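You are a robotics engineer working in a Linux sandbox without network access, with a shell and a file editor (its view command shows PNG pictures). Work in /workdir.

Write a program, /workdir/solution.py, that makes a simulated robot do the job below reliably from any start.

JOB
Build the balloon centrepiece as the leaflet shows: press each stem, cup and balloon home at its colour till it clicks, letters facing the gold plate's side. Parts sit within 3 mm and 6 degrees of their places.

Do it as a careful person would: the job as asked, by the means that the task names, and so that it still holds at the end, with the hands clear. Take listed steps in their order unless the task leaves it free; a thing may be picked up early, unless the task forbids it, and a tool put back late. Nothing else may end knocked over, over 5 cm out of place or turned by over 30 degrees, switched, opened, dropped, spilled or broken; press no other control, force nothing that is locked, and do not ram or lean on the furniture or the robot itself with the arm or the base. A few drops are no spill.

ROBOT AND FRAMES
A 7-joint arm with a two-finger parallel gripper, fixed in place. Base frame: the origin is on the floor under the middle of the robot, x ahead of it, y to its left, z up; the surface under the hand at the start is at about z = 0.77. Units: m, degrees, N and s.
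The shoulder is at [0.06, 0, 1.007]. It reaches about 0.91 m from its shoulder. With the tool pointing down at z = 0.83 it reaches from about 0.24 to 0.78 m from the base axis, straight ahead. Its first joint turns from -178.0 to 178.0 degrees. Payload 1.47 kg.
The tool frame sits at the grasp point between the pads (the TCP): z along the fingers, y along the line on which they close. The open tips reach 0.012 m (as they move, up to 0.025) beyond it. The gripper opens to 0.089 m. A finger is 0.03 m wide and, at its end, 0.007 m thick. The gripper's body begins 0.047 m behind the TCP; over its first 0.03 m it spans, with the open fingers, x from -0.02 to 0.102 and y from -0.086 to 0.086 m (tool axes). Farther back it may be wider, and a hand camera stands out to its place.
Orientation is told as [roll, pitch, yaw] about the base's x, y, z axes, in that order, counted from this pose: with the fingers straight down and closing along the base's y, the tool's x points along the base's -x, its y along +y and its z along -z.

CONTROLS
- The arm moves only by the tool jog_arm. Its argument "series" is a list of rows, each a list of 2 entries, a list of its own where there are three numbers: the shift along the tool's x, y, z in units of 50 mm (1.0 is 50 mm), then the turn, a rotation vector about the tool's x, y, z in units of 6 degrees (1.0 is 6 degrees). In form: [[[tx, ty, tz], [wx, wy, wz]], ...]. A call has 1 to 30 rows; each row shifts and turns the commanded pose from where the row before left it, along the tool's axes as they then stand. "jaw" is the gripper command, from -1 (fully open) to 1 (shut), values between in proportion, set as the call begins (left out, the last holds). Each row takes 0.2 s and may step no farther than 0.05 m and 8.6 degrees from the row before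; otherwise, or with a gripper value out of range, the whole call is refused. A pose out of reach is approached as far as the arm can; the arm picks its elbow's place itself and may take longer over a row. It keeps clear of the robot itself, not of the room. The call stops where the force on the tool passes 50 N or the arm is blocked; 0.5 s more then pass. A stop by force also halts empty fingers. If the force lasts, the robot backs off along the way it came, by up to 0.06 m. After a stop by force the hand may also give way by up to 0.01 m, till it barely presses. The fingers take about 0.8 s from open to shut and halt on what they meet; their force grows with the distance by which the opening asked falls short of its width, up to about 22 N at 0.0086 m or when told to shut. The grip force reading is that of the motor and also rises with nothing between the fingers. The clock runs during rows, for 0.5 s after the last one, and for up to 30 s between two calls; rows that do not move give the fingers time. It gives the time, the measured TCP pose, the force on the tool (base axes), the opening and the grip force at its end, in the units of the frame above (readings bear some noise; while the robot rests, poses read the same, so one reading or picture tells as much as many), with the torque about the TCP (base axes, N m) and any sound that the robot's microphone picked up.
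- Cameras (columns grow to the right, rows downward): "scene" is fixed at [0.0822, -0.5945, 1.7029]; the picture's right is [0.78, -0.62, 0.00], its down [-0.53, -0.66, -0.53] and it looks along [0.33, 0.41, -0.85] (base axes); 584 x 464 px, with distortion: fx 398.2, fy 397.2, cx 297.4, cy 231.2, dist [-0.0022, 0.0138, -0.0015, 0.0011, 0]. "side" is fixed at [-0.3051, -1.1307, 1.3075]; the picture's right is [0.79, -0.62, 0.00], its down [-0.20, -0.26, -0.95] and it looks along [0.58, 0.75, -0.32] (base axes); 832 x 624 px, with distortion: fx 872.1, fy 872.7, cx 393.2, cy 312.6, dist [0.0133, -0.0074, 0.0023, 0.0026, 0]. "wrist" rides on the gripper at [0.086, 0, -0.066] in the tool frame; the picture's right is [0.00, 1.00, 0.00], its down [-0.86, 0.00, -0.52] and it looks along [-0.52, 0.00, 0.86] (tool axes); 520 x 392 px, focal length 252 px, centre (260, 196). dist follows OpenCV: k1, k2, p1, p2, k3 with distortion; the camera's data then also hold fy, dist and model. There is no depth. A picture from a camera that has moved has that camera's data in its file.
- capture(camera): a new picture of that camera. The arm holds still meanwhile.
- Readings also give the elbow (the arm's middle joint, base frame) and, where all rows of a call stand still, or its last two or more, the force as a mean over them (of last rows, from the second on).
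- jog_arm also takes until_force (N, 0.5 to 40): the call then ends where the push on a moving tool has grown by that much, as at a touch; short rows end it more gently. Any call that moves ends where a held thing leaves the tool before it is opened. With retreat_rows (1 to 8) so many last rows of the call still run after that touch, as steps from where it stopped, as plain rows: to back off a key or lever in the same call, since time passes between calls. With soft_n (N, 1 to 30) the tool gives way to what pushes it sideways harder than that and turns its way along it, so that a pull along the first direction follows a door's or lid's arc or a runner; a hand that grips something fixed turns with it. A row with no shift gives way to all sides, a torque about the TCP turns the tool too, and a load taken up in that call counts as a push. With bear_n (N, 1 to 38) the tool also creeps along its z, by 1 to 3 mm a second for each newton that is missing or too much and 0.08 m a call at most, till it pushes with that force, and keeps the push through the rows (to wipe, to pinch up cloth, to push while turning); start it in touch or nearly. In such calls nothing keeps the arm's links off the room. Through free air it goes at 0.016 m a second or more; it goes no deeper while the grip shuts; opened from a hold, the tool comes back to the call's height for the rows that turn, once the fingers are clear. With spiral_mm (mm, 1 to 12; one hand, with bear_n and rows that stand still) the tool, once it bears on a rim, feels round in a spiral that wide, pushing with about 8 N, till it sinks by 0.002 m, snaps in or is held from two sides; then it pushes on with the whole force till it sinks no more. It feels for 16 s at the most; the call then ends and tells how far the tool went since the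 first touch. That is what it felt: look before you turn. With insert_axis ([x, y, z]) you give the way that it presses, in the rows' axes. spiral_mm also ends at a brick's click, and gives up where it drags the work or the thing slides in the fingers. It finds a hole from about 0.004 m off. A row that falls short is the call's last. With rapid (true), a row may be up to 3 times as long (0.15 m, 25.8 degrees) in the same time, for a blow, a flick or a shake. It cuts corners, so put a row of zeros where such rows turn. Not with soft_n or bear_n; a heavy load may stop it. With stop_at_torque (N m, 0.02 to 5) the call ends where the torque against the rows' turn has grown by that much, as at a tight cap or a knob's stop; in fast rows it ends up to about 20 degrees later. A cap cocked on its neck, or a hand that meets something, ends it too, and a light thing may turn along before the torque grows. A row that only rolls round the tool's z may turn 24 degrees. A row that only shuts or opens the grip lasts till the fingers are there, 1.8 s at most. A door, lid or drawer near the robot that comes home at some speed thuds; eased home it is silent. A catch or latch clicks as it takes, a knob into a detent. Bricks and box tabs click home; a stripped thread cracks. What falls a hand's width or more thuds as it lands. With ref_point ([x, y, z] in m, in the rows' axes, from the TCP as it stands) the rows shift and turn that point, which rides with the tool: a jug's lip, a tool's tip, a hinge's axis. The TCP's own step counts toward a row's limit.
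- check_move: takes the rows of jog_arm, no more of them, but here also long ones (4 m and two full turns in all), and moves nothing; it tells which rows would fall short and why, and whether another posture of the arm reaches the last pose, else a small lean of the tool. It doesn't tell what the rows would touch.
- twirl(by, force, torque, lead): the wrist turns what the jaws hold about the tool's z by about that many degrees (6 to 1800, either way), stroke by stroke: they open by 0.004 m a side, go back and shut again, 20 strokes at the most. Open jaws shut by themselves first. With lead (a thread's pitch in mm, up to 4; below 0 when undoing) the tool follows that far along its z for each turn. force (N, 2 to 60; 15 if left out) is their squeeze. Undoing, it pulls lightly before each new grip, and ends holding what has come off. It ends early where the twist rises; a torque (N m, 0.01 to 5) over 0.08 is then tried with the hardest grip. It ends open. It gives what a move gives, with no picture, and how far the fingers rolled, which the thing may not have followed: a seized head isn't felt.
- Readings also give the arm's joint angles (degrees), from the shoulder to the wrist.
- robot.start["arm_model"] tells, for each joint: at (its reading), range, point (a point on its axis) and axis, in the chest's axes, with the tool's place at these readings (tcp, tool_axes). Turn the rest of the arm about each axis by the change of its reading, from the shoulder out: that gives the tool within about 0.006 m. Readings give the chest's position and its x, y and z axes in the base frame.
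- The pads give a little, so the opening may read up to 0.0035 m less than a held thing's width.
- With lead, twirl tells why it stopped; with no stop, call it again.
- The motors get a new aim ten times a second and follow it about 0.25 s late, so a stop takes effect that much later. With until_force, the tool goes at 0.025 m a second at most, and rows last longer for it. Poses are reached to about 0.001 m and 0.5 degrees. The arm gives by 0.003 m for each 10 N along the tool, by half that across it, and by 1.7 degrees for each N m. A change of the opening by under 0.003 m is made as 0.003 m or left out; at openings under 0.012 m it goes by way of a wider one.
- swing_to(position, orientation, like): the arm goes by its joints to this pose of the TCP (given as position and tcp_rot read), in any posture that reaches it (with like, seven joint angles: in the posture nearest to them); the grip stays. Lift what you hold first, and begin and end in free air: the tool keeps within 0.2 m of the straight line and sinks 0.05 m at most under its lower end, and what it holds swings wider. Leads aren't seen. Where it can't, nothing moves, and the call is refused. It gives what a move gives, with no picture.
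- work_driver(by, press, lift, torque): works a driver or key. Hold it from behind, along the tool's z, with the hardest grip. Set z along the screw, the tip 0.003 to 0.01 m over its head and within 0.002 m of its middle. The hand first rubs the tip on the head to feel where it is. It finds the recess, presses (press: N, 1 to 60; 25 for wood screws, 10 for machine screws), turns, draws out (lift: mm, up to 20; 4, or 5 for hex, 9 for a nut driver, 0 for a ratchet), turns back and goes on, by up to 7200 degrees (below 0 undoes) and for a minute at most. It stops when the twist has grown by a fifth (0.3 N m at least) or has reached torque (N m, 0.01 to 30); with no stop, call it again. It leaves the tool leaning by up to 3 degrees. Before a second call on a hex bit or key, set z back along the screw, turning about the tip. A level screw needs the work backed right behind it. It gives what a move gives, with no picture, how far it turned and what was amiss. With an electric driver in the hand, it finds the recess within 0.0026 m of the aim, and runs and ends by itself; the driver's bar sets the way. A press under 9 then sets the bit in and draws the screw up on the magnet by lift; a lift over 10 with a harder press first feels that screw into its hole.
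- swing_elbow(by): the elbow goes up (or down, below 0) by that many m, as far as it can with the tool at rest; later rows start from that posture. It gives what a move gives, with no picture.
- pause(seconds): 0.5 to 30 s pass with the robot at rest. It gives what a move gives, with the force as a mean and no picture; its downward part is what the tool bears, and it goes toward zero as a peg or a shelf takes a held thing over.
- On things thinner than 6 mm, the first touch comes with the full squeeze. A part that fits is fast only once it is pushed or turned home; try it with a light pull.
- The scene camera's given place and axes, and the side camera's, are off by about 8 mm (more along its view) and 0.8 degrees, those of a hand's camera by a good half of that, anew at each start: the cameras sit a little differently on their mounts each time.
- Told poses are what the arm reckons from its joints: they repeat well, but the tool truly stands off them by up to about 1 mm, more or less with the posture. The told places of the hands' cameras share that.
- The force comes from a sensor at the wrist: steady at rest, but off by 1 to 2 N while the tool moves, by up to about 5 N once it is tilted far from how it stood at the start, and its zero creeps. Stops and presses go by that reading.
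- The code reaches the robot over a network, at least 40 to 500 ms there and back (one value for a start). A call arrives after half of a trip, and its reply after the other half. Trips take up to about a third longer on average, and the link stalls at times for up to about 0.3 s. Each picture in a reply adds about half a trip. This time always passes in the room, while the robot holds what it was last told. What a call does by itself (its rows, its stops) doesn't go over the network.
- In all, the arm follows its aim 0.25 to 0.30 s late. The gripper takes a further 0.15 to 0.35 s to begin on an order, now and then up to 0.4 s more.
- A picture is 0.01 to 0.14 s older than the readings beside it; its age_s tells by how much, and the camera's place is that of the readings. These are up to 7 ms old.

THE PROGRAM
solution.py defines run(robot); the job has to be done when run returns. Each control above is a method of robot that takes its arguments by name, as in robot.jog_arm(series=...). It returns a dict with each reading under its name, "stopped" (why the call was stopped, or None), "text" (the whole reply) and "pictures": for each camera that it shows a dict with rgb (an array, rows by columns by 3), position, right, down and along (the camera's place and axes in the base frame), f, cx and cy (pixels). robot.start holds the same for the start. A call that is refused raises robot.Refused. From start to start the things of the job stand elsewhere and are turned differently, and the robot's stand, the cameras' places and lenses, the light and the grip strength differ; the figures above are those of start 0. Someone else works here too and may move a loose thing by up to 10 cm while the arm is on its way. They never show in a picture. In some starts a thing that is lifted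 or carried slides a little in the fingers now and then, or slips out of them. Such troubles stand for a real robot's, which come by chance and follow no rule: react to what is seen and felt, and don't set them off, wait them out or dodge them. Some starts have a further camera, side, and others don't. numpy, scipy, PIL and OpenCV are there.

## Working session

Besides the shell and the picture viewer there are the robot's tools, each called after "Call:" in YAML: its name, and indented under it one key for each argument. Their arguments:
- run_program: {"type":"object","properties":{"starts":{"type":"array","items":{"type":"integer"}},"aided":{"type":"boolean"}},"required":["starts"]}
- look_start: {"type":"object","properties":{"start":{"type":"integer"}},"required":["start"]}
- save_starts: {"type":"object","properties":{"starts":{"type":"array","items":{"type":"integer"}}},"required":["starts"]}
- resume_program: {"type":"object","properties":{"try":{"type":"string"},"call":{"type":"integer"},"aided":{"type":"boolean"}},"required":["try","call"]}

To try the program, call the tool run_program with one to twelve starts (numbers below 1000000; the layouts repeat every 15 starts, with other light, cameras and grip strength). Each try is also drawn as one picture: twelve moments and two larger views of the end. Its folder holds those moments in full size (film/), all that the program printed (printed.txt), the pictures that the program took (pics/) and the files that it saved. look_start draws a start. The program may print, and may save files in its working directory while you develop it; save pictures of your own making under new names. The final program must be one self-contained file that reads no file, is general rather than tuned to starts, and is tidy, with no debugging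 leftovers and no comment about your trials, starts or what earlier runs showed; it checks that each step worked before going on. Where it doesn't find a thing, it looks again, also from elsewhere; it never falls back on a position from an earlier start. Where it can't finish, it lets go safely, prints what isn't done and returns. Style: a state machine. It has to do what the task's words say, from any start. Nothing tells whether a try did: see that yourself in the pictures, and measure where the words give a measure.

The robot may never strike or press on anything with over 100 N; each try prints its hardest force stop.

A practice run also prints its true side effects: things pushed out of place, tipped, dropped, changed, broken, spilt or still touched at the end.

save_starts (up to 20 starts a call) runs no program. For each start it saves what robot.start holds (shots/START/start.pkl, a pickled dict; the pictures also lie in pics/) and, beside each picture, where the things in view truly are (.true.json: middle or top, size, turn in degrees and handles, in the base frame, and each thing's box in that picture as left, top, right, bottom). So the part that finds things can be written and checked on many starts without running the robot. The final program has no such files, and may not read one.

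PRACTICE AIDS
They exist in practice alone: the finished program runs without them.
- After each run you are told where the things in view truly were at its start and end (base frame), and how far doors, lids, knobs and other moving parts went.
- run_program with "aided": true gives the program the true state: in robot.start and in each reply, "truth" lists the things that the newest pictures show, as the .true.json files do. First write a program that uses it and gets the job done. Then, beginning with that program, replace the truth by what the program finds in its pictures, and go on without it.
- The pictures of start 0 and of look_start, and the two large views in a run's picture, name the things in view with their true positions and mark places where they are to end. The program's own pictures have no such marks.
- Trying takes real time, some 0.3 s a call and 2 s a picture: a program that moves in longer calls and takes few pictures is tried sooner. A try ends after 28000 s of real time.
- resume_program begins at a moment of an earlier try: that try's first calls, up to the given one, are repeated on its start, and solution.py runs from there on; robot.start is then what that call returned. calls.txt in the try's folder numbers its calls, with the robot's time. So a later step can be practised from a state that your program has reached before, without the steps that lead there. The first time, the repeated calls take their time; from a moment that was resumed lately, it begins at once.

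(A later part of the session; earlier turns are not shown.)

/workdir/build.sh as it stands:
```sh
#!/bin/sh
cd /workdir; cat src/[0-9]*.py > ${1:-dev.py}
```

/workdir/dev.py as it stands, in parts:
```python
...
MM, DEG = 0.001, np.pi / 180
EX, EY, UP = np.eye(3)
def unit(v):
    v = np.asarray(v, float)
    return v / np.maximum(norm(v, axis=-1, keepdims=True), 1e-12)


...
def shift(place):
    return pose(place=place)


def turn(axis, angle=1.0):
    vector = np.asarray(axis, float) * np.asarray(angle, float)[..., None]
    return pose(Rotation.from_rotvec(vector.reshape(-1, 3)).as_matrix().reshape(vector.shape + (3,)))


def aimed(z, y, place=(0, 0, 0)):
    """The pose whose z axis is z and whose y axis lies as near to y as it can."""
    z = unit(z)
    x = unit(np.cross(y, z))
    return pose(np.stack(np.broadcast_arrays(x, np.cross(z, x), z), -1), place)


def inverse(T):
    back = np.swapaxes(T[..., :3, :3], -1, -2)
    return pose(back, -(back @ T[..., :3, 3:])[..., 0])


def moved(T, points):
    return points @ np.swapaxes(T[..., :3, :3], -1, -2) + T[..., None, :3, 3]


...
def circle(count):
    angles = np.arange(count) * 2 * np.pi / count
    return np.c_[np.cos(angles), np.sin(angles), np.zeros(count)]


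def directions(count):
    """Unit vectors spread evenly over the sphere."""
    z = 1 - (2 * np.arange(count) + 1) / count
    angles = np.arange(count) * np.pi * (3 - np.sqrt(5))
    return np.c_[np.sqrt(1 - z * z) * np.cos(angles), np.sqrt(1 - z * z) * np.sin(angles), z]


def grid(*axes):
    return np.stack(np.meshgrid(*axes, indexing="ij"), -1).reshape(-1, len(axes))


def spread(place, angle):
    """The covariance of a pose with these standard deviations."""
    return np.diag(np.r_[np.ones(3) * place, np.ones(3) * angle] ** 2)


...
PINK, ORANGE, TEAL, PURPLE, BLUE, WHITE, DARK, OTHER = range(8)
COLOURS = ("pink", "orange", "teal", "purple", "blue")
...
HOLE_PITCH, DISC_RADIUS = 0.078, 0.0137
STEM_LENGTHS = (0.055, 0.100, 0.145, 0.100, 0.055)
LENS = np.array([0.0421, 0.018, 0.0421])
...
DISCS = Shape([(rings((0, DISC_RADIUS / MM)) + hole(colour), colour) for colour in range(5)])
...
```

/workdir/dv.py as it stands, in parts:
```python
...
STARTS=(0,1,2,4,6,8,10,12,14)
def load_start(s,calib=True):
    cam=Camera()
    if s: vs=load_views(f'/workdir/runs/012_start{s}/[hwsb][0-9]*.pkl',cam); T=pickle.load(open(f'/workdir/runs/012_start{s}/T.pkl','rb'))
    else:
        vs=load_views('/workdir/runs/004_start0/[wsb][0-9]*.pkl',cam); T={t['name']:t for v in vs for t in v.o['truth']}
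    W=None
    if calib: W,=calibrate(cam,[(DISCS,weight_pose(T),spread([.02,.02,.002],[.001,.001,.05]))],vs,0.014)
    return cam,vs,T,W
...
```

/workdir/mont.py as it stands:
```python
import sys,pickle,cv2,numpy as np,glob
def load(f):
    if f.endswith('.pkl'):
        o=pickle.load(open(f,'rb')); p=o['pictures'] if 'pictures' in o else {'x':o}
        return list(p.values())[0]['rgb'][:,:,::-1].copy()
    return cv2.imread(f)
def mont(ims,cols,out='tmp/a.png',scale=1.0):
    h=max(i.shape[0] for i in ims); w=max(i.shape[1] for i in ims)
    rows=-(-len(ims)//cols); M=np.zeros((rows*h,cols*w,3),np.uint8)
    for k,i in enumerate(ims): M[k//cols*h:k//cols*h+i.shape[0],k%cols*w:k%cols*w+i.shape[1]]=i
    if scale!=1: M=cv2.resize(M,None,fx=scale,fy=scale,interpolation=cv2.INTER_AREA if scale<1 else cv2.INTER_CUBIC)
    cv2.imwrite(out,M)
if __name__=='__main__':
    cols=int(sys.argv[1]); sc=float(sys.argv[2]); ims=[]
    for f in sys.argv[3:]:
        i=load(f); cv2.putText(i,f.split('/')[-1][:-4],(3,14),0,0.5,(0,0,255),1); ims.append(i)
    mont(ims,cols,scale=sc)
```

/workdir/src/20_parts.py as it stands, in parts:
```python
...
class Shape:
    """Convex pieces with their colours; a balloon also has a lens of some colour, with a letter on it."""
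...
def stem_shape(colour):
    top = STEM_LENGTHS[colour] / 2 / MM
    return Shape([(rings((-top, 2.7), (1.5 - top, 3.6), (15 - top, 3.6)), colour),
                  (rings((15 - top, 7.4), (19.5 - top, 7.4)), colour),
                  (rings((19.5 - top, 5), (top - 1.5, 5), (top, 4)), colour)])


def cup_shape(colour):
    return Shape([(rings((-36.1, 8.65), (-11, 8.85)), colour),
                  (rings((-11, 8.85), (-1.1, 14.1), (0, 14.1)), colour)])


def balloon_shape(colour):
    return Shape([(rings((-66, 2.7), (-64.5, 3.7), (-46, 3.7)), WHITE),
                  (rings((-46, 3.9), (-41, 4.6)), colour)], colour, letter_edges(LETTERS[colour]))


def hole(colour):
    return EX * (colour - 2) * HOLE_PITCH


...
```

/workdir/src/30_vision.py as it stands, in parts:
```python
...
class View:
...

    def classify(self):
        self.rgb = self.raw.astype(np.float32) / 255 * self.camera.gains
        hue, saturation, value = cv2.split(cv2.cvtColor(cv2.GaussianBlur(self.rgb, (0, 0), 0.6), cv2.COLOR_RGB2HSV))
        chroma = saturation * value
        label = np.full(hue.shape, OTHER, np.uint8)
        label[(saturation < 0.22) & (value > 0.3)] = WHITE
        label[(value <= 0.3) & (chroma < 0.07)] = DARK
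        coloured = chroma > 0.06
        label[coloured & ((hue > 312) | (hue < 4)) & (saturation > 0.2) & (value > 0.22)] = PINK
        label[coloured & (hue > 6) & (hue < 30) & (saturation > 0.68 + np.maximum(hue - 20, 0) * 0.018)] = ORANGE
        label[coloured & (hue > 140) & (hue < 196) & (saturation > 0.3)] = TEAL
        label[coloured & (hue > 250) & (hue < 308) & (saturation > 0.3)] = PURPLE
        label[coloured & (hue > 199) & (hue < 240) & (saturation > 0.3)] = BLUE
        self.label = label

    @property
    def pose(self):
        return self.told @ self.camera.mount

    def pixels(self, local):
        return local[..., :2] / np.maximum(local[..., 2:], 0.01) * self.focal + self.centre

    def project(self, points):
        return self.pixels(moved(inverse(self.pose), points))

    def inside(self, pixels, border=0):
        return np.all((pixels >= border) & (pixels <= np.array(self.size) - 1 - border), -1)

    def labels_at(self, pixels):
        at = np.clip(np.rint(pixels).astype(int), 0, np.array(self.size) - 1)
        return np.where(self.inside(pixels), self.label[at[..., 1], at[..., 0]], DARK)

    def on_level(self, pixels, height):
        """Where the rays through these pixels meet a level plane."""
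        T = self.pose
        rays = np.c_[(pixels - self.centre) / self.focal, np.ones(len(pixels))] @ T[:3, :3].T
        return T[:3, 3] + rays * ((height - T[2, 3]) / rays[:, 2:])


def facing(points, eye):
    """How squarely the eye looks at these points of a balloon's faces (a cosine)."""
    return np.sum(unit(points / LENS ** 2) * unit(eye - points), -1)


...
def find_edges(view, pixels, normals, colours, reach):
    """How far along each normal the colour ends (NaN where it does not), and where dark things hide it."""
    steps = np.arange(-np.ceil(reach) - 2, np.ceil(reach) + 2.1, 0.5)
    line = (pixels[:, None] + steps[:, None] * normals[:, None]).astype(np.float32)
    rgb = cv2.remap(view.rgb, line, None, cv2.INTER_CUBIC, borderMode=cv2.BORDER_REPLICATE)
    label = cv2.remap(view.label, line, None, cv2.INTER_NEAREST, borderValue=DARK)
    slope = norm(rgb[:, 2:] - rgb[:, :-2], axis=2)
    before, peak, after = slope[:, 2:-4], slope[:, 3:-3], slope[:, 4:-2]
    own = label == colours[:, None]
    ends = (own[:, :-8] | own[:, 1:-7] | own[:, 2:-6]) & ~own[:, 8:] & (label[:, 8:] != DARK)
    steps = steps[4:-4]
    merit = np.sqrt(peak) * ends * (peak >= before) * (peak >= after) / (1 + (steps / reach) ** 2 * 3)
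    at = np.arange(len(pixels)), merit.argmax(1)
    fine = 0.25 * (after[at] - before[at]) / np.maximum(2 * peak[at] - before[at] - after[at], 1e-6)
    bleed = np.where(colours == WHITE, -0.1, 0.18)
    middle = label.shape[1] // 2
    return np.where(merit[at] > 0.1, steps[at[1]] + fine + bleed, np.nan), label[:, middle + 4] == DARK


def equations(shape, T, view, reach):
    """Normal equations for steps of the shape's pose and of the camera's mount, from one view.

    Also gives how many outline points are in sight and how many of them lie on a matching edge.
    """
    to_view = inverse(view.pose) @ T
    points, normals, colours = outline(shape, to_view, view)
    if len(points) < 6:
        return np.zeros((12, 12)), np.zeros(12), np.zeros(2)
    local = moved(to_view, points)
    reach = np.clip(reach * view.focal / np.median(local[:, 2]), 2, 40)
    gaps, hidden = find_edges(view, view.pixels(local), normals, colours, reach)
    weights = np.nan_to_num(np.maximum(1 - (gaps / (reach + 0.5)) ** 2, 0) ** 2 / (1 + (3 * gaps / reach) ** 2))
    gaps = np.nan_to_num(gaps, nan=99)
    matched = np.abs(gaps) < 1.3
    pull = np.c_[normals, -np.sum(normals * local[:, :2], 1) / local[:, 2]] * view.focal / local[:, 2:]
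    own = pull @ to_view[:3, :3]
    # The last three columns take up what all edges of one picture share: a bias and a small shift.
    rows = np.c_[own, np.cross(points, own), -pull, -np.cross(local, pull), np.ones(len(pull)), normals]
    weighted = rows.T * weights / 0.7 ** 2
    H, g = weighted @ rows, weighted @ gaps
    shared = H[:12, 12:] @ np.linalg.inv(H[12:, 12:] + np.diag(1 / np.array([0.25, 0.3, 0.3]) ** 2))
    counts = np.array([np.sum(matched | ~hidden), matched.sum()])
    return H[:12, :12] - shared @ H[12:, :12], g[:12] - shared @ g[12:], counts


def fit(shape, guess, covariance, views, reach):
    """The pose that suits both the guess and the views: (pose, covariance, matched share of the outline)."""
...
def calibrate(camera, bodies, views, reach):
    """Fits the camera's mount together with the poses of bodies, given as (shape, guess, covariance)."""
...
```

View /workdir/tmp/a.png

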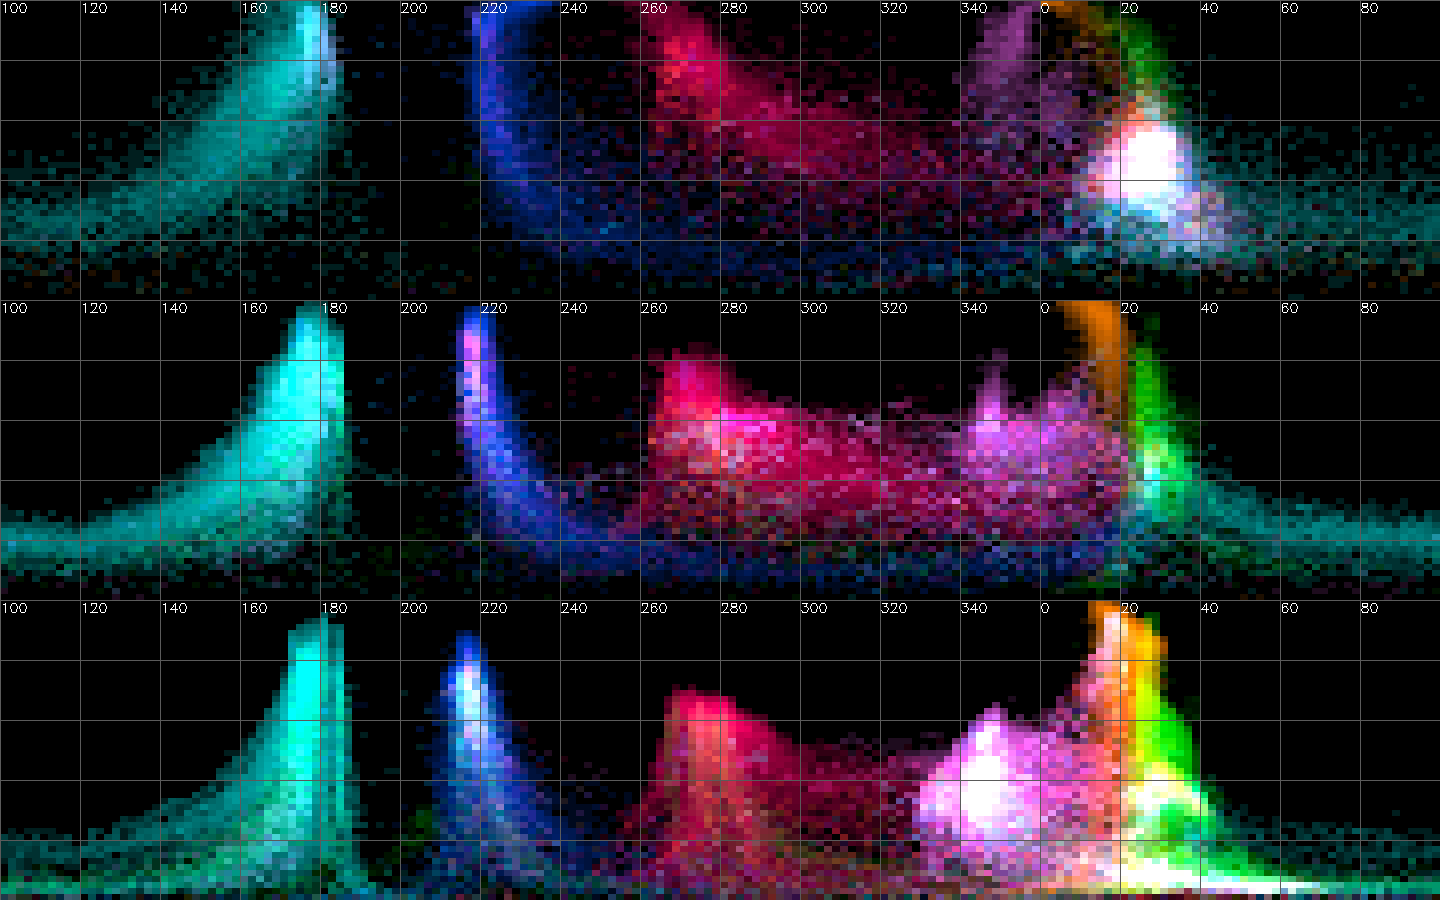

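```bash
cd /workdir; python3 - <<'E'
s=open('/workdir/src/30_vision.py').read()
a=s.index('    def classify(self):'); b=s.index('    @property')
s=s[:a]+'''    def classify(self):
        """Gives each pixel its likeliest label, and a bit for each colour that it might show."""
        self.rgb = self.raw.astype(np.float32) / 255 * self.camera.gains
        hue, saturation, value = cv2.split(cv2.cvtColor(cv2.GaussianBlur(self.rgb, (0, 0), 0.6), cv2.COLOR_RGB2HSV))
        chroma = saturation * value
        # Wood and orange differ by hue alone, at a hue that rises with brightness.
        self.warmth = (hue + 60) % 360 - 60 - (saturation - 0.7) * 8 - np.interp(
            value, [0.12, 0.25, 0.37, 0.52, 0.65, 0.75, 0.9], [8, 15, 20.5, 23, 24.8, 26, 27.2]).astype(np.float32)
        self.saturation = saturation

        def band(low, high, least):
            return ((hue - low) % 360 < high - low) & (saturation > least) & (chroma > 0.035)

        orange = (self.warmth < 0) | ((value > 0.78) & (saturation > 0.73) & (hue < 33))
        likely = {WHITE: (saturation < 0.2) & (value > 0.3),
                  DARK: (value <= 0.3) & (chroma < 0.075),
                  PINK: band(325, 366, 0.2) & (value > 0.25),
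                  ORANGE: orange & (band(10, 40, 0.42) & (value > 0.3) | band(2, 40, 0.85) & (value > 0.15)),
                  TEAL: band(135, 196, 0.3), PURPLE: band(252, 312, 0.35), BLUE: band(200, 238, 0.35)}
        possible = {WHITE: (saturation < 0.3) & (value > 0.25), PINK: band(315, 376, 0.15) & (value > 0.15),
                    ORANGE: orange & band(0, 40, 0.3), TEAL: band(65, 198, 0.15), PURPLE: band(248, 355, 0.2),
                    BLUE: band(198, 275, 0.14)}
        self.label, self.maybe = np.full(hue.shape, OTHER, np.uint8), np.zeros(hue.shape, np.uint8)
        for label, mask in likely.items():
            self.label[mask] = label
        for label, mask in possible.items():
            self.maybe[mask] |= 1 << label

'''+s[b:]
s=s.replace('''    own = label == colours[:, None]
    ends = (own[:, :-8] | own[:, 1:-7] | own[:, 2:-6]) & ~own[:, 8:] & (label[:, 8:] != DARK)
''','''    own = (cv2.remap(view.maybe, line, None, cv2.INTER_NEAREST) >> colours[:, None] & 1).astype(bool)
    ends = (own[:, :-8] | own[:, 1:-7] | own[:, 2:-6]) & (label[:, 8:] != colours[:, None]) & (label[:, 8:] != DARK)
''')
s=s.replace('''    matched = np.abs(gaps) < 1.3
''','''    matched = np.exp(-(gaps / 1.4) ** 2)
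''').replace("counts = np.array([np.sum(matched | ~hidden), matched.sum()])","counts = np.array([np.sum((matched > 0.3) | ~hidden), matched.sum()])")
s=s.replace('''    def on_level(''','''    def level(self, picture, corner, step, shape, border=0):
        """A picture of this view laid onto a level grid (rows along x) that begins at the given corner."""
        T = inverse(self.pose)
        lens = np.array([[self.focal, 0, self.centre[0]], [0, self.focal, self.centre[1]], [0, 0, 1]])
        warp = lens @ np.c_[T[:3, 1] * step, T[:3, 0] * step, moved(T, corner[None])[0]]
        flags = cv2.WARP_INVERSE_MAP | (cv2.INTER_NEAREST if picture.dtype == np.uint8 else cv2.INTER_LINEAR)
        laid = cv2.warpPerspective(picture, warp, (int(shape[1]), int(shape[0])), flags=flags, borderValue=border)
        depths = warp[2, 2] + np.add.outer(warp[2, 1] * np.arange(shape[0]), warp[2, 0] * np.arange(shape[1]))
        laid[depths < 0.03] = border
        return laid

    def on_level(''')
open('/workdir/src/30_vision.py','w').write(s)
E
cat > src/40_find.py <<'E'

# ---------------------------------------------------------------------------------------------------
# Finding the weight and the loose parts
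# ---------------------------------------------------------------------------------------------------

def nearest_views(views, point, count):
    """The views that show a point from closest by."""
    pixels = [view.project(point[None]) for view in views]
    seeing = [view for view, at in zip(views, pixels) if view.inside(at, 12)[0]
              and np.any(view.labels_at(at + circle(4)[:, :2] * 6) != DARK)
              and (point - view.pose[:3, 3]) @ view.pose[:3, 2] > 0.03]
    return sorted(seeing, key=lambda view: norm(view.pose[:3, 3] - point))[:count]


def spot_weight(views, top):
    """A rough pose of the weight, from coloured spots on white that stand in the discs' row."""
    best = (2.5, None)
    for view in views:
        spots = []
        for colour in range(5):
            _, _, stats, middles = cv2.connectedComponentsWithStats((view.label == colour).astype(np.uint8))
            for place in view.on_level(middles[1:][stats[1:, cv2.CC_STAT_AREA] > 12], top):
                disc = view.labels_at(view.project(place + circle(16) * DISC_RADIUS * 0.75))
                around = view.labels_at(view.project(place + circle(16) * DISC_RADIUS * 1.7))
                if np.mean(disc == colour) > 0.6 and np.mean(around == WHITE) > 0.6:
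                    spots.append((colour, place))
        for (a, first), (b, second) in itertools.combinations(spots, 2):
            if a == b or abs(norm(second - first) / (b - a) / HOLE_PITCH - 1) > 0.08:
                continue
            along = unit(second - first)
            T = aimed(UP, np.cross(UP, along), (first + second) / 2 - along * ((a + b) / 2 - 2) * HOLE_PITCH)
            misses = [norm(moved(T, hole(colour)[None]) - place) for colour, place in spots]
            score = sum(1 - miss / 0.1 for miss in misses if miss < 0.012)
            if score > best[0]:
                best = (score, T)
    return best[1]


def balance_white(camera, weight, views):
    """Sets the white balance by the weight's top, which is a slightly warm white."""
    points = moved(weight, grid(np.linspace(-0.17, 0.17, 30), [-0.026, 0.026], [0]))
    seen = []
    for view in views:
        pixels = view.project(points)
        at = pixels[view.labels_at(pixels) == WHITE].astype(int)
        seen.append(view.raw[at[:, 1], at[:, 0]])
    seen = np.vstack(seen)
    if len(seen) > 40:
        white = np.median(seen, 0)
        camera.gains = (np.array([1.04, 1.01, 0.95]) * white.mean() / white).astype(np.float32)
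        for view in views:
            view.classify()


class ColourVolume:
    """For each colour and each cell over the table, the share of the views that show that colour there."""

    STEP = 4 * MM

    def __init__(self, views, low, high):
        self.low = np.asarray(low, float)
        self.size = np.ceil((high - self.low) / self.STEP).astype(int)
        self.hits = np.zeros((5, *self.size), np.uint8)
        self.blank = np.zeros(self.size, np.uint8)
        for view in views:
            labels = np.stack([view.level(view.label, self.low + UP * k * self.STEP, self.STEP, self.size, DARK)
                               for k in range(self.size[2])], -1)
            self.blank += (labels == OTHER) * np.uint8(2) + (labels == WHITE)
            for colour in range(5):
                self.hits[colour] += labels == colour

    def share(self, colour):
        hits = self.hits[colour].astype(np.float32)
        return (hits > 1) * hits / (hits + self.blank * np.float32(0.5) + 0.3)

    def places(self, cells):
        return self.low + cells * self.STEP

    def sample(self, values, points):
        cells = np.clip(np.rint((points - self.low) / self.STEP).astype(int), 0, self.size - 1)
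        return values[cells[..., 0], cells[..., 1], cells[..., 2]]


def rough_poses(volume, share, cells, part, count):
    """The few distinct poses of a part that best fill the coloured cells and leave none around them."""
    if not len(cells):
        return []
    cells = cells[::1 + len(cells) // 250]
    axes = np.vstack([directions(130), UP, -UP, circle(18)])
    frames = aimed(axes, [0.3, 0.5, 0.8])
    if part.kind is Kind.BALLOON:
        frames = frames[axes[:, 2] >= 0] @ turn(EX, np.pi / 2)
    inner, outer = part.probes()
    places = volume.places(cells)[:, None, None]
    scores = (volume.sample(share, places + moved(frames, inner)).mean(-1)
              - 0.6 * volume.sample(share, places + moved(frames, outer)).mean(-1))
    column = 1 if part.kind is Kind.BALLOON else 2
    chosen = []
    for index in np.argsort(-scores, axis=None)[:3000]:
        cell, frame = np.unravel_index(index, scores.shape)
        T = shift(places[cell, 0, 0]) @ frames[frame] @ shift(-part.middle)
        if scores[cell, frame] < 0.15 or len(chosen) == count:
            break
        if all(norm(moved(T - U, part.middle[None])) > 0.015 or T[:3, column] @ U[:3, column] < 0.75 for U in chosen):
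            chosen.append(T)
    return chosen


def turned_by_letter(shape, T, views):
    """A balloon's pose, turned in its own plane till its letter and peg lie where the views show white."""
    edges, _, beyond = shape.letter
    peg = np.outer([-0.050, -0.054, -0.058, -0.062], UP)
    poses = T @ turn(EY, np.arange(90) * 4 * DEG)
    scores = np.zeros(len(poses))
    for view in views:
        def white(points):
            return view.labels_at(view.project(moved(poses, points))) == WHITE

        eyes = moved(inverse(poses), view.pose[None, :3, 3])
        weights = np.maximum(facing(edges, eyes) - 0.2, 0)
        scores += np.sum(weights * (1.0 * white(edges * 2.5 - beyond * 1.5) - white(beyond * 1.5 - edges * 0.5)), 1)
        scores += np.sum(white(peg) & ~white(peg + EX * 0.008) & ~white(peg - EX * 0.008), 1) * 1.5
    return poses[scores.argmax()]


def fit_from_rough(part, T, views):
    """Fits a part from a rough pose, also the other way up: (pose, covariance, matched share)."""
    views = nearest_views(views, moved(T, part.middle[None])[0], 6)
    if len(views) < 2:
        return T, None, 0.0
    loose = spread(8 * MM, 0.5)
    if part.kind is Kind.BALLOON:
        T = fit(Shape([], part.colour), T, loose, views, 12 * MM)[0]
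        return fit(part.shape, turned_by_letter(part.shape, T, views), loose, views, 4 * MM)
    first = fit(part.shape, T, loose, views, 8 * MM)
    second = fit(part.shape, part.flipped(first[0]), loose, views, 6 * MM)
    return max(first, second, key=lambda result: result[2])


def find_parts(parts, views, low, high, room):
    """Looks for these parts in a box over the table; gives the fit of each one that is found."""
    volume = ColourVolume(views, low, high)
    found = {}
    for colour in {part.colour for part in parts}:
        share = volume.share(colour)
        cells = np.argwhere(share > 0.55)
        cells = cells[room.is_free(volume.places(cells))]
        for part in sorted((part for part in parts if part.colour == colour), key=lambda part: -part.kind.value):
            width = {Kind.BALLOON: 9, Kind.CUP: 4, Kind.STEM: 2}[part.kind]
            filled = ndimage.uniform_filter(share, width)[tuple(cells.T)]
            likely = cells[filled > (0.8 if part.kind is Kind.BALLOON else 0.6) * filled.max(initial=0)]
            best = (None, None, 0.45)
            for T in rough_poses(volume, share, likely, part, 6):
                result = fit_from_rough(part, T, views)
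                if result[2] > best[2] and room.can_hold(part, result[0]):
                    best = result
                if best[2] > 0.7:
                    break
            if best[0] is not None:
                found[part] = best
                cells = cells[part.distance(volume.places(cells), best[0]) > 6 * MM]
    return found

E
cat > src/22_part.py <<'E'

class Kind(enum.Enum):
    STEM, CUP, BALLOON = range(3)


class Part:
    """A stem, cup or balloon: its shape, its place on the weight, and where it is believed to be."""

    def __init__(self, kind, colour):
        self.kind, self.colour = kind, colour
        self.name = f"{COLOURS[colour]} {kind.name.lower()}"
        self.pose = self.covariance = None
        self.mounted = False
        length = STEM_LENGTHS[colour]
        stem_top = length - 0.015
        if kind is Kind.STEM:
            self.shape, self.foot, self.top = stem_shape(colour), -length / 2, length / 2
            self.depth, height = 0.015, stem_top - length / 2
            heights = np.linspace(self.foot + 0.004, self.top - 0.003, int(length / 0.005))
            radii = np.interp(heights - self.foot, [0.012, 0.016, 0.019, 0.023], [0.0037, 0.0075, 0.0075, 0.005])
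            self.balls = np.c_[np.outer(heights, UP), radii]
        elif kind is Kind.CUP:
            self.shape, self.foot, self.top = cup_shape(colour), -0.036, 0.0
            self.depth, height = 0.012, stem_top + 0.024
            self.balls = np.vstack([np.c_[np.outer([-0.029, -0.023, -0.017, -0.011], UP), np.full(4, 0.009)],
                                    np.c_[circle(12) * 0.0105 - UP * 0.003, np.full(12, 0.0037)]])
        else:
            self.shape, self.foot, self.top = balloon_shape(colour), -0.066, LENS[2]
            self.depth, height = 0.020, stem_top + 0.024 + 0.046
            rounds = [np.c_[circle(count)[:, [0, 2, 1]] * ring, np.full(count, radius)] for count, ring, radius in
                      ((1, 0, 0.018), (7, 0.014, 0.017), (14, 0.026, 0.0133), (24, 0.034, 0.0084))]
            self.balls = np.vstack(rounds + [np.c_[np.outer([-0.046, -0.054, -0.062], UP), np.full(3, 0.004)]])
        self.middle = UP * (self.foot / 2 if kind is Kind.CUP else 0)
        self.home = shift(hole(colour) + UP * height)

    def balls_at(self, T):
        """Balls (x, y, z, radius) that fill the part."""
        centres = moved(T, self.balls[:, :3])
        return np.concatenate([centres, np.broadcast_to(self.balls[:, 3:], centres.shape[:-1] + (1,))], -1)

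    def distance(self, points, T):
        balls = self.balls_at(T)
        return np.min(norm(points[:, None] - balls[:, :3], axis=-1) - balls[:, 3], axis=1)

    def flipped(self, T):
        return T @ shift(self.middle) @ turn(EX, np.pi) @ shift(-self.middle)

    def probes(self):
        """Points inside the part and points a little outside it, counted from its middle."""
        if self.kind is Kind.BALLOON:
            return directions(30) * LENS * 0.8, directions(30) * (LENS + 0.01)
        if self.kind is Kind.CUP:
            inner = np.vstack([circle(6) * radius + UP * z for z, radius in ((-0.014, 0.006), (0, 0.006), (0.015, 0.011))])
            outer = np.vstack([circle(6) * 0.014 + UP * z for z in (-0.014, -0.002)] + [UP * 0.024, UP * -0.024])
            return inner, outer
        inner = np.outer(np.linspace(self.foot + 0.003, self.top - 0.003, 10), UP)
        outer = (inner[1::3, None] + circle(4) * 0.011).reshape(-1, 3)
        return inner, np.vstack([outer, UP * (self.top + 0.006), UP * (self.foot - 0.006)])

E
./build.sh; cat > tmp/t9.py <<'E'
import sys; sys.path.insert(0,'/workdir')
from dv import *
class Room0:
    def __init__(s,W,L): s.W=W; s.L=L
    def is_free(s,P):
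        Q=moved(inverse(s.W),P); inw=(abs(Q[:,0])<.183)&(abs(Q[:,1])<.039)&(Q[:,2]<.006)
        return ~inw
    def can_hold(s,part,T): return s.is_free(moved(T,part.middle[None]))[0]
NM={Kind.STEM:'balloon stem',Kind.CUP:'balloon cup',Kind.BALLOON:'foil balloon'}; OFF={Kind.STEM:0,Kind.CUP:.018,Kind.BALLOON:.012}
def check(part,P,T):
    t=T.get(f'{COLOURS[part.colour]} {NM[part.kind]}')
    if t is None: return None
    return norm(P[:3,3]-P[:3,2]*OFF[part.kind]-t['centre'])*1e3, np.arccos(P[2,2])/DEG-t['tilt']
if __name__=='__main__':
  which=sys.argv[1]
  for s in STARTS[1:]:
    cam,vs,T,_=load_start(s,False); t0=time.time()
    W0=spot_weight([v for v in vs if v.name[0]=='h'],0.804)
    cv=[v for v in vs if v.name[0] in 'hw']
    W,=calibrate(cam,[(DISCS,W0,spread([.02,.02,.002],[.001,.001,.05]))],cv,0.014); balance_white(cam,W,vs)
    parts=[Part(k,c) for k in Kind for c in range(5)]; t1=time.time()
    f=find_parts(parts,[v for v in vs if v.name[0] in which],np.array([.15,-.75,.772]),np.array([1.0,.7,.93]),Room0(W,None))
    print(s,'W %.1f'%(norm(W0[:3,3]-W[:3,3])*1e3),'%.1fs'%(time.time()-t1),' '.join(p.kind.name[0]+str(p.colour)+':'+('--' if p not in f else '%.2f/%.1f/%.0f'%(f[p][2],*check(p,f[p][0],T))) for p in parts))
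E
python3 tmp/t9.py hwsb; python3 tmp/t9.py hw
```

```text
1 W 2.4 4.2s S0:0.86/0.7/1 S1:-- S2:0.93/1.0/0 S3:0.92/0.9/0 S4:0.83/0.6/0 C0:0.62/6.9/24 C1:-- C2:0.76/0.9/1 C3:0.71/1.1/3 C4:0.71/1.6/1 B0:0.82/3.0/13 B1:-- B2:0.89/1.7/-0 B3:0.82/1.8/0 B4:0.76/2.0/12
2 W 8.2 2.9s S0:0.81/1.3/4 S1:0.88/1.1/0 S2:0.82/1.1/0 S3:0.82/1.2/0 S4:0.96/1.0/0 C0:0.88/1.3/3 C1:0.90/1.2/1 C2:0.87/1.0/1 C3:0.88/1.1/-1 C4:0.79/0.7/0 B0:0.76/0.7/0 B1:0.58/21.1/129 B2:0.88/0.9/1 B3:0.81/0.8/2 B4:0.80/0.4/-1
4 W 1.1 3.8s S0:0.78/2.2/0 S1:0.87/0.7/0 S2:0.84/1.2/0 S3:0.83/1.8/0 S4:0.93/0.9/0 C0:0.60/4.6/14 C1:0.89/0.7/1 C2:0.79/0.2/0 C3:0.84/0.9/0 C4:0.77/1.1/1 B0:0.81/2.0/1 B1:0.85/1.8/2 B2:0.86/1.5/-0 B3:0.80/0.7/2 B4:0.81/1.8/0
6 W 5.2 4.4s S0:0.76/0.8/1 S1:0.84/1.0/0 S2:0.76/0.5/0 S3:0.77/1.4/0 S4:0.69/0.4/2 C0:0.86/0.7/1 C1:0.86/0.6/3 C2:-- C3:0.70/1.8/0 C4:0.65/2.0/4 B0:0.74/1.4/1 B1:0.85/0.7/2 B2:-- B3:0.70/1.3/1 B4:0.83/0.5/-0
8 W 4.8 3.4s S0:0.86/1.4/0 S1:0.91/0.8/0 S2:0.72/10.3/0 S3:0.83/1.2/0 S4:0.95/1.1/0 C0:-- C1:0.89/1.4/1 C2:0.92/1.0/-1 C3:0.82/1.3/0 C4:0.53/32.4/169 B0:0.92/1.6/-0 B1:0.83/1.1/1 B2:0.90/1.4/1 B3:-- B4:0.71/1.7/-7
10 W 6.2 3.0s S0:0.82/0.4/1 S1:0.88/0.8/0 S2:0.85/1.3/0 S3:0.85/1.3/0 S4:0.69/0.9/1 C0:0.88/0.9/0 C1:0.89/1.0/2 C2:0.86/0.7/1 C3:0.74/1.4/0 C4:0.80/0.6/1 B0:0.82/1.0/1 B1:0.83/1.5/-0 B2:0.77/1.7/2 B3:0.85/0.8/0 B4:0.81/1.5/1
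12 W 4.4 3.7s S0:0.72/0.6/0 S1:0.88/0.8/0 S2:0.84/1.1/0 S3:0.84/1.7/0 S4:0.97/0.8/0 C0:0.92/0.8/0 C1:-- C2:0.89/1.2/0 C3:0.80/0.9/1 C4:0.72/1.5/0 B0:0.80/0.8/1 B1:-- B2:0.89/1.3/2 B3:0.85/0.9/-0 B4:0.88/1.7/1
14 W 6.9 3.6s S0:0.75/1.1/2 S1:0.85/0.8/0 S2:0.83/0.9/0 S3:0.86/1.0/0 S4:0.79/1.0/1 C0:0.83/1.6/0 C1:0.89/1.4/1 C2:0.74/1.5/2 C3:0.72/2.1/15 C4:0.70/1.4/1 B0:0.78/1.7/2 B1:0.47/6.0/15 B2:0.80/1.7/2 B3:0.88/1.6/-1 B4:0.86/2.6/0
1 W 2.4 3.3s S0:0.75/1.1/3 S1:0.86/0.6/0 S2:-- S3:0.89/0.9/0 S4:0.49/357.3/-64 C0:0.69/1.9/2 C1:0.52/860.4/41 C2:0.82/1.7/3 C3:0.71/453.7/176 C4:0.64/2.0/2 B0:0.72/18.1/103 B1:-- B2:0.50/5.1/14 B3:0.82/3.6/2 B4:0.81/15.3/80
2 W 8.2 2.6s S0:0.80/1.7/4 S1:0.87/1.1/0 S2:0.76/1.4/0 S3:0.72/1.5/1 S4:0.97/1.4/-0 C0:0.87/2.2/4 C1:0.92/1.7/-2 C2:0.87/1.8/2 C3:0.90/1.5/0 C4:0.83/1.5/0 B0:0.76/1.3/-0 B1:0.64/9.3/43 B2:0.87/1.5/2 B3:0.75/1.3/3 B4:0.79/1.9/4
4 W 1.1 3.0s S0:0.71/3.0/-2 S1:0.83/0.4/0 S2:0.71/4.7/0 S3:0.76/1.0/0 S4:0.92/0.7/1 C0:0.49/554.4/120 C1:0.83/0.6/-0 C2:0.83/0.4/0 C3:0.69/0.9/2 C4:0.71/1.5/1 B0:0.79/3.2/2 B1:0.75/1.1/2 B2:0.68/1.8/2 B3:0.77/1.4/2 B4:0.81/2.9/1
6 W 5.2 3.9s S0:0.69/1.1/1 S1:0.79/2.0/0 S2:-- S3:0.70/2.1/0 S4:0.53/1.4/1 C0:0.85/0.7/1 C1:0.75/0.5/-10 C2:0.54/1.7/3 C3:0.55/2.1/1 C4:0.45/506.8/154 B0:0.71/2.3/3 B1:0.83/1.4/1 B2:-- B3:0.64/0.8/2 B4:0.73/1.3/-0
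8 W 4.8 4.3s S0:0.81/1.7/2 S1:0.77/4.5/9 S2:0.77/20.1/1 S3:0.70/0.8/1 S4:0.65/9.6/-33 C0:-- C1:0.88/1.7/-0 C2:0.92/0.9/-0 C3:-- C4:-- B0:0.95/2.1/-0 B1:0.47/11.4/18 B2:-- B3:-- B4:0.83/1.5/1
10 W 6.2 3.4s S0:0.75/0.5/1 S1:0.84/1.1/0 S2:0.78/1.1/0 S3:0.65/12.7/3 S4:0.46/1.0/0 C0:0.86/1.3/-3 C1:0.85/1.8/-12 C2:0.83/1.1/1 C3:0.54/4.7/19 C4:0.80/1.0/2 B0:0.73/2.9/8 B1:0.78/0.8/2 B2:0.65/2.9/3 B3:0.89/1.1/0 B4:0.77/0.8/1
12 W 4.4 3.7s S0:0.70/10.3/174 S1:0.86/0.7/0 S2:0.74/2.3/0 S3:0.74/1.4/0 S4:0.96/1.0/-0 C0:0.90/1.0/4 C1:0.65/15.5/138 C2:0.88/2.0/1 C3:0.49/11.3/46 C4:0.60/469.8/158 B0:0.71/1.3/5 B1:-- B2:0.85/0.7/1 B3:0.84/1.4/0 B4:0.78/12.9/67
14 W 6.9 3.9s S0:-- S1:0.79/1.0/1 S2:0.85/1.8/0 S3:-- S4:0.49/0.9/0 C0:-- C1:0.89/2.6/1 C2:0.79/1.9/3 C3:-- C4:0.59/2.8/3 B0:0.76/1.9/4 B1:0.47/6.7/17 B2:0.73/2.7/3 B3:0.88/1.2/0 B4:0.82/1.0/1
```

```bash
cd /workdir; cat > tmp/t10.py <<'E'
import sys; sys.path.insert(0,'/workdir'); sys.path.insert(0,'/workdir/tmp')
from t9 import *
from mont import mont
for s,kind,c in ((1,Kind.BALLOON,1),(1,Kind.CUP,1),(12,Kind.CUP,1),(6,Kind.CUP,2),(6,Kind.BALLOON,2),(8,Kind.CUP,0),(8,Kind.BALLOON,3),(8,Kind.CUP,4)):
    cam,vs,T,W=load_start(s); balance_white(cam,W,vs)
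    vol=ColourVolume(vs,np.array([.15,-.75,.772]),np.array([1.0,.7,.93])); sh=vol.share(c)
    t=T[f'{COLOURS[c]} {NM[kind]}']; cell=np.rint((t['centre']-vol.low)/vol.STEP).astype(int)
    lab,n=ndimage.label(sh>0.55); sz=ndimage.sum(sh>0.55,lab,range(1,n+1)); cm=ndimage.center_of_mass(sh>0.55,lab,np.argsort(-sz)[:5]+1)
    print(s,kind,c,t['centre'],t['tilt'],'share',sh[tuple(cell)].round(2),vol.hits[c][tuple(cell)],vol.blank[tuple(cell)],[(int(z),vol.places(np.array(m))) for z,m in zip(np.sort(-sz),cm)])
E
python3 tmp/t10.py
```

```text
1 Kind.BALLOON 1 [0.39, -0.55, 0.791] 96 share 0.94 5 0 [(-5289, array([ 0.4 , -0.55,  0.81])), (-468, array([0.37, 0.29, 0.81])), (-395, array([ 0.44, -0.04,  0.8 ])), (-330, array([0.49, 0.16, 0.83])), (-147, array([0.63, 0.06, 0.89]))]
1 Kind.CUP 1 [0.367, 0.29, 0.796] 0 share 0.61 2 2 [(-5289, array([ 0.4 , -0.55,  0.81])), (-468, array([0.37, 0.29, 0.81])), (-395, array([ 0.44, -0.04,  0.8 ])), (-330, array([0.49, 0.16, 0.83])), (-147, array([0.63, 0.06, 0.89]))]
12 Kind.CUP 1 [0.407, 0.484, 0.796] 0 share 0.75 4 2 [(-4797, array([ 0.4 , -0.35,  0.81])), (-540, array([0.41, 0.49, 0.8 ])), (-453, array([0.49, 0.17, 0.8 ])), (-299, array([0.5 , 0.33, 0.83])), (-189, array([0.65, 0.03, 0.85]))]
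6 Kind.CUP 2 [0.489, 0.094, 0.78] 81 share 0.98 13 0 [(-7062, array([ 0.65, -0.51,  0.82])), (-271, array([ 0.64, -0.09,  0.8 ])), (-246, array([0.61, 0.33, 0.85])), (-211, array([0.49, 0.09, 0.78])), (-66, array([ 0.66, -0.51,  0.86]))]
6 Kind.BALLOON 2 [0.663, -0.515, 0.788] 90 share 0.95 6 0 [(-7062, array([ 0.65, -0.51,  0.82])), (-271, array([ 0.64, -0.09,  0.8 ])), (-246, array([0.61, 0.33, 0.85])), (-211, array([0.49, 0.09, 0.78])), (-66, array([ 0.66, -0.51,  0.86]))]
8 Kind.CUP 0 [0.359, 0.267, 0.796] 0 share 0.65 6 6 [(-6134, array([ 0.7 , -0.33,  0.81])), (-470, array([0.44, 0.14, 0.8 ])), (-399, array([0.36, 0.27, 0.81])), (-221, array([0.42, 0.35, 0.79])), (-59, array([0.63, 0.04, 0.84]))]
8 Kind.BALLOON 3 [0.283, -0.166, 0.788] 90 share 0.38 3 9 [(-3354, array([ 0.29, -0.15,  0.8 ])), (-458, array([0.36, 0.35, 0.81])), (-226, array([ 0.43, -0.1 ,  0.8 ])), (-175, array([0.45, 0.31, 0.83])), (-20, array([ 0.63, -0.01,  0.84]))]
8 Kind.CUP 4 [0.359, 0.307, 0.796] 0 share 0.93 4 0 [(-6575, array([ 0.46, -0.32,  0.82])), (-537, array([0.36, 0.31, 0.81])), (-321, array([ 0.42, -0.17,  0.8 ])), (-184, array([0.41, 0.29, 0.79])), (-45, array([ 0.62, -0.03,  0.84]))]
```

```bash
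cd /workdir; cat > tmp/t11.py <<'E'
import sys; sys.path.insert(0,'/workdir'); sys.path.insert(0,'/workdir/tmp')
from t9 import *
from mont import mont
import warnings; warnings.simplefilter('ignore')
ims=[]
for s in (1,2,6,8,10):
    cam,vs,T,W=load_start(s); balance_white(cam,W,vs)
    vs=[v for v in vs if v.name[0] in 'hw']
    shape=(290,530); c=np.array([.13,-.8,.774]); st=.003
    L=np.array([v.level(v.label,c,st,shape,DARK) for v in vs]); ok=(L==OTHER)|(L==WHITE)
    rgb=np.array([v.level(v.rgb,c,st,shape,0) for v in vs]); rgb[L==DARK]=np.nan; rgb=np.nan_to_num(np.nanmedian(rgb,0))
    w=np.array([v.level(v.warmth,c,st,shape,0) for v in vs]); w[~ok]=np.nan; w=np.nan_to_num(np.nanmedian(w,0))
    sa=np.array([v.level(v.saturation,c,st,shape,0) for v in vs]); sa[~ok]=np.nan; sa=np.nan_to_num(np.nanmedian(sa,0))
    for im in ((rgb[...,::-1]*255).clip(0,255).astype(np.uint8),cv2.applyColorMap((w/25*255).clip(0,255).astype(np.uint8),cv2.COLORMAP_JET),cv2.applyColorMap((sa/.8*255).clip(0,255).astype(np.uint8),cv2.COLORMAP_JET)): ims.append(im[::-1,::-1])
mont(ims,3)
E
python3 tmp/t11.py
```

```text
(no output)
```

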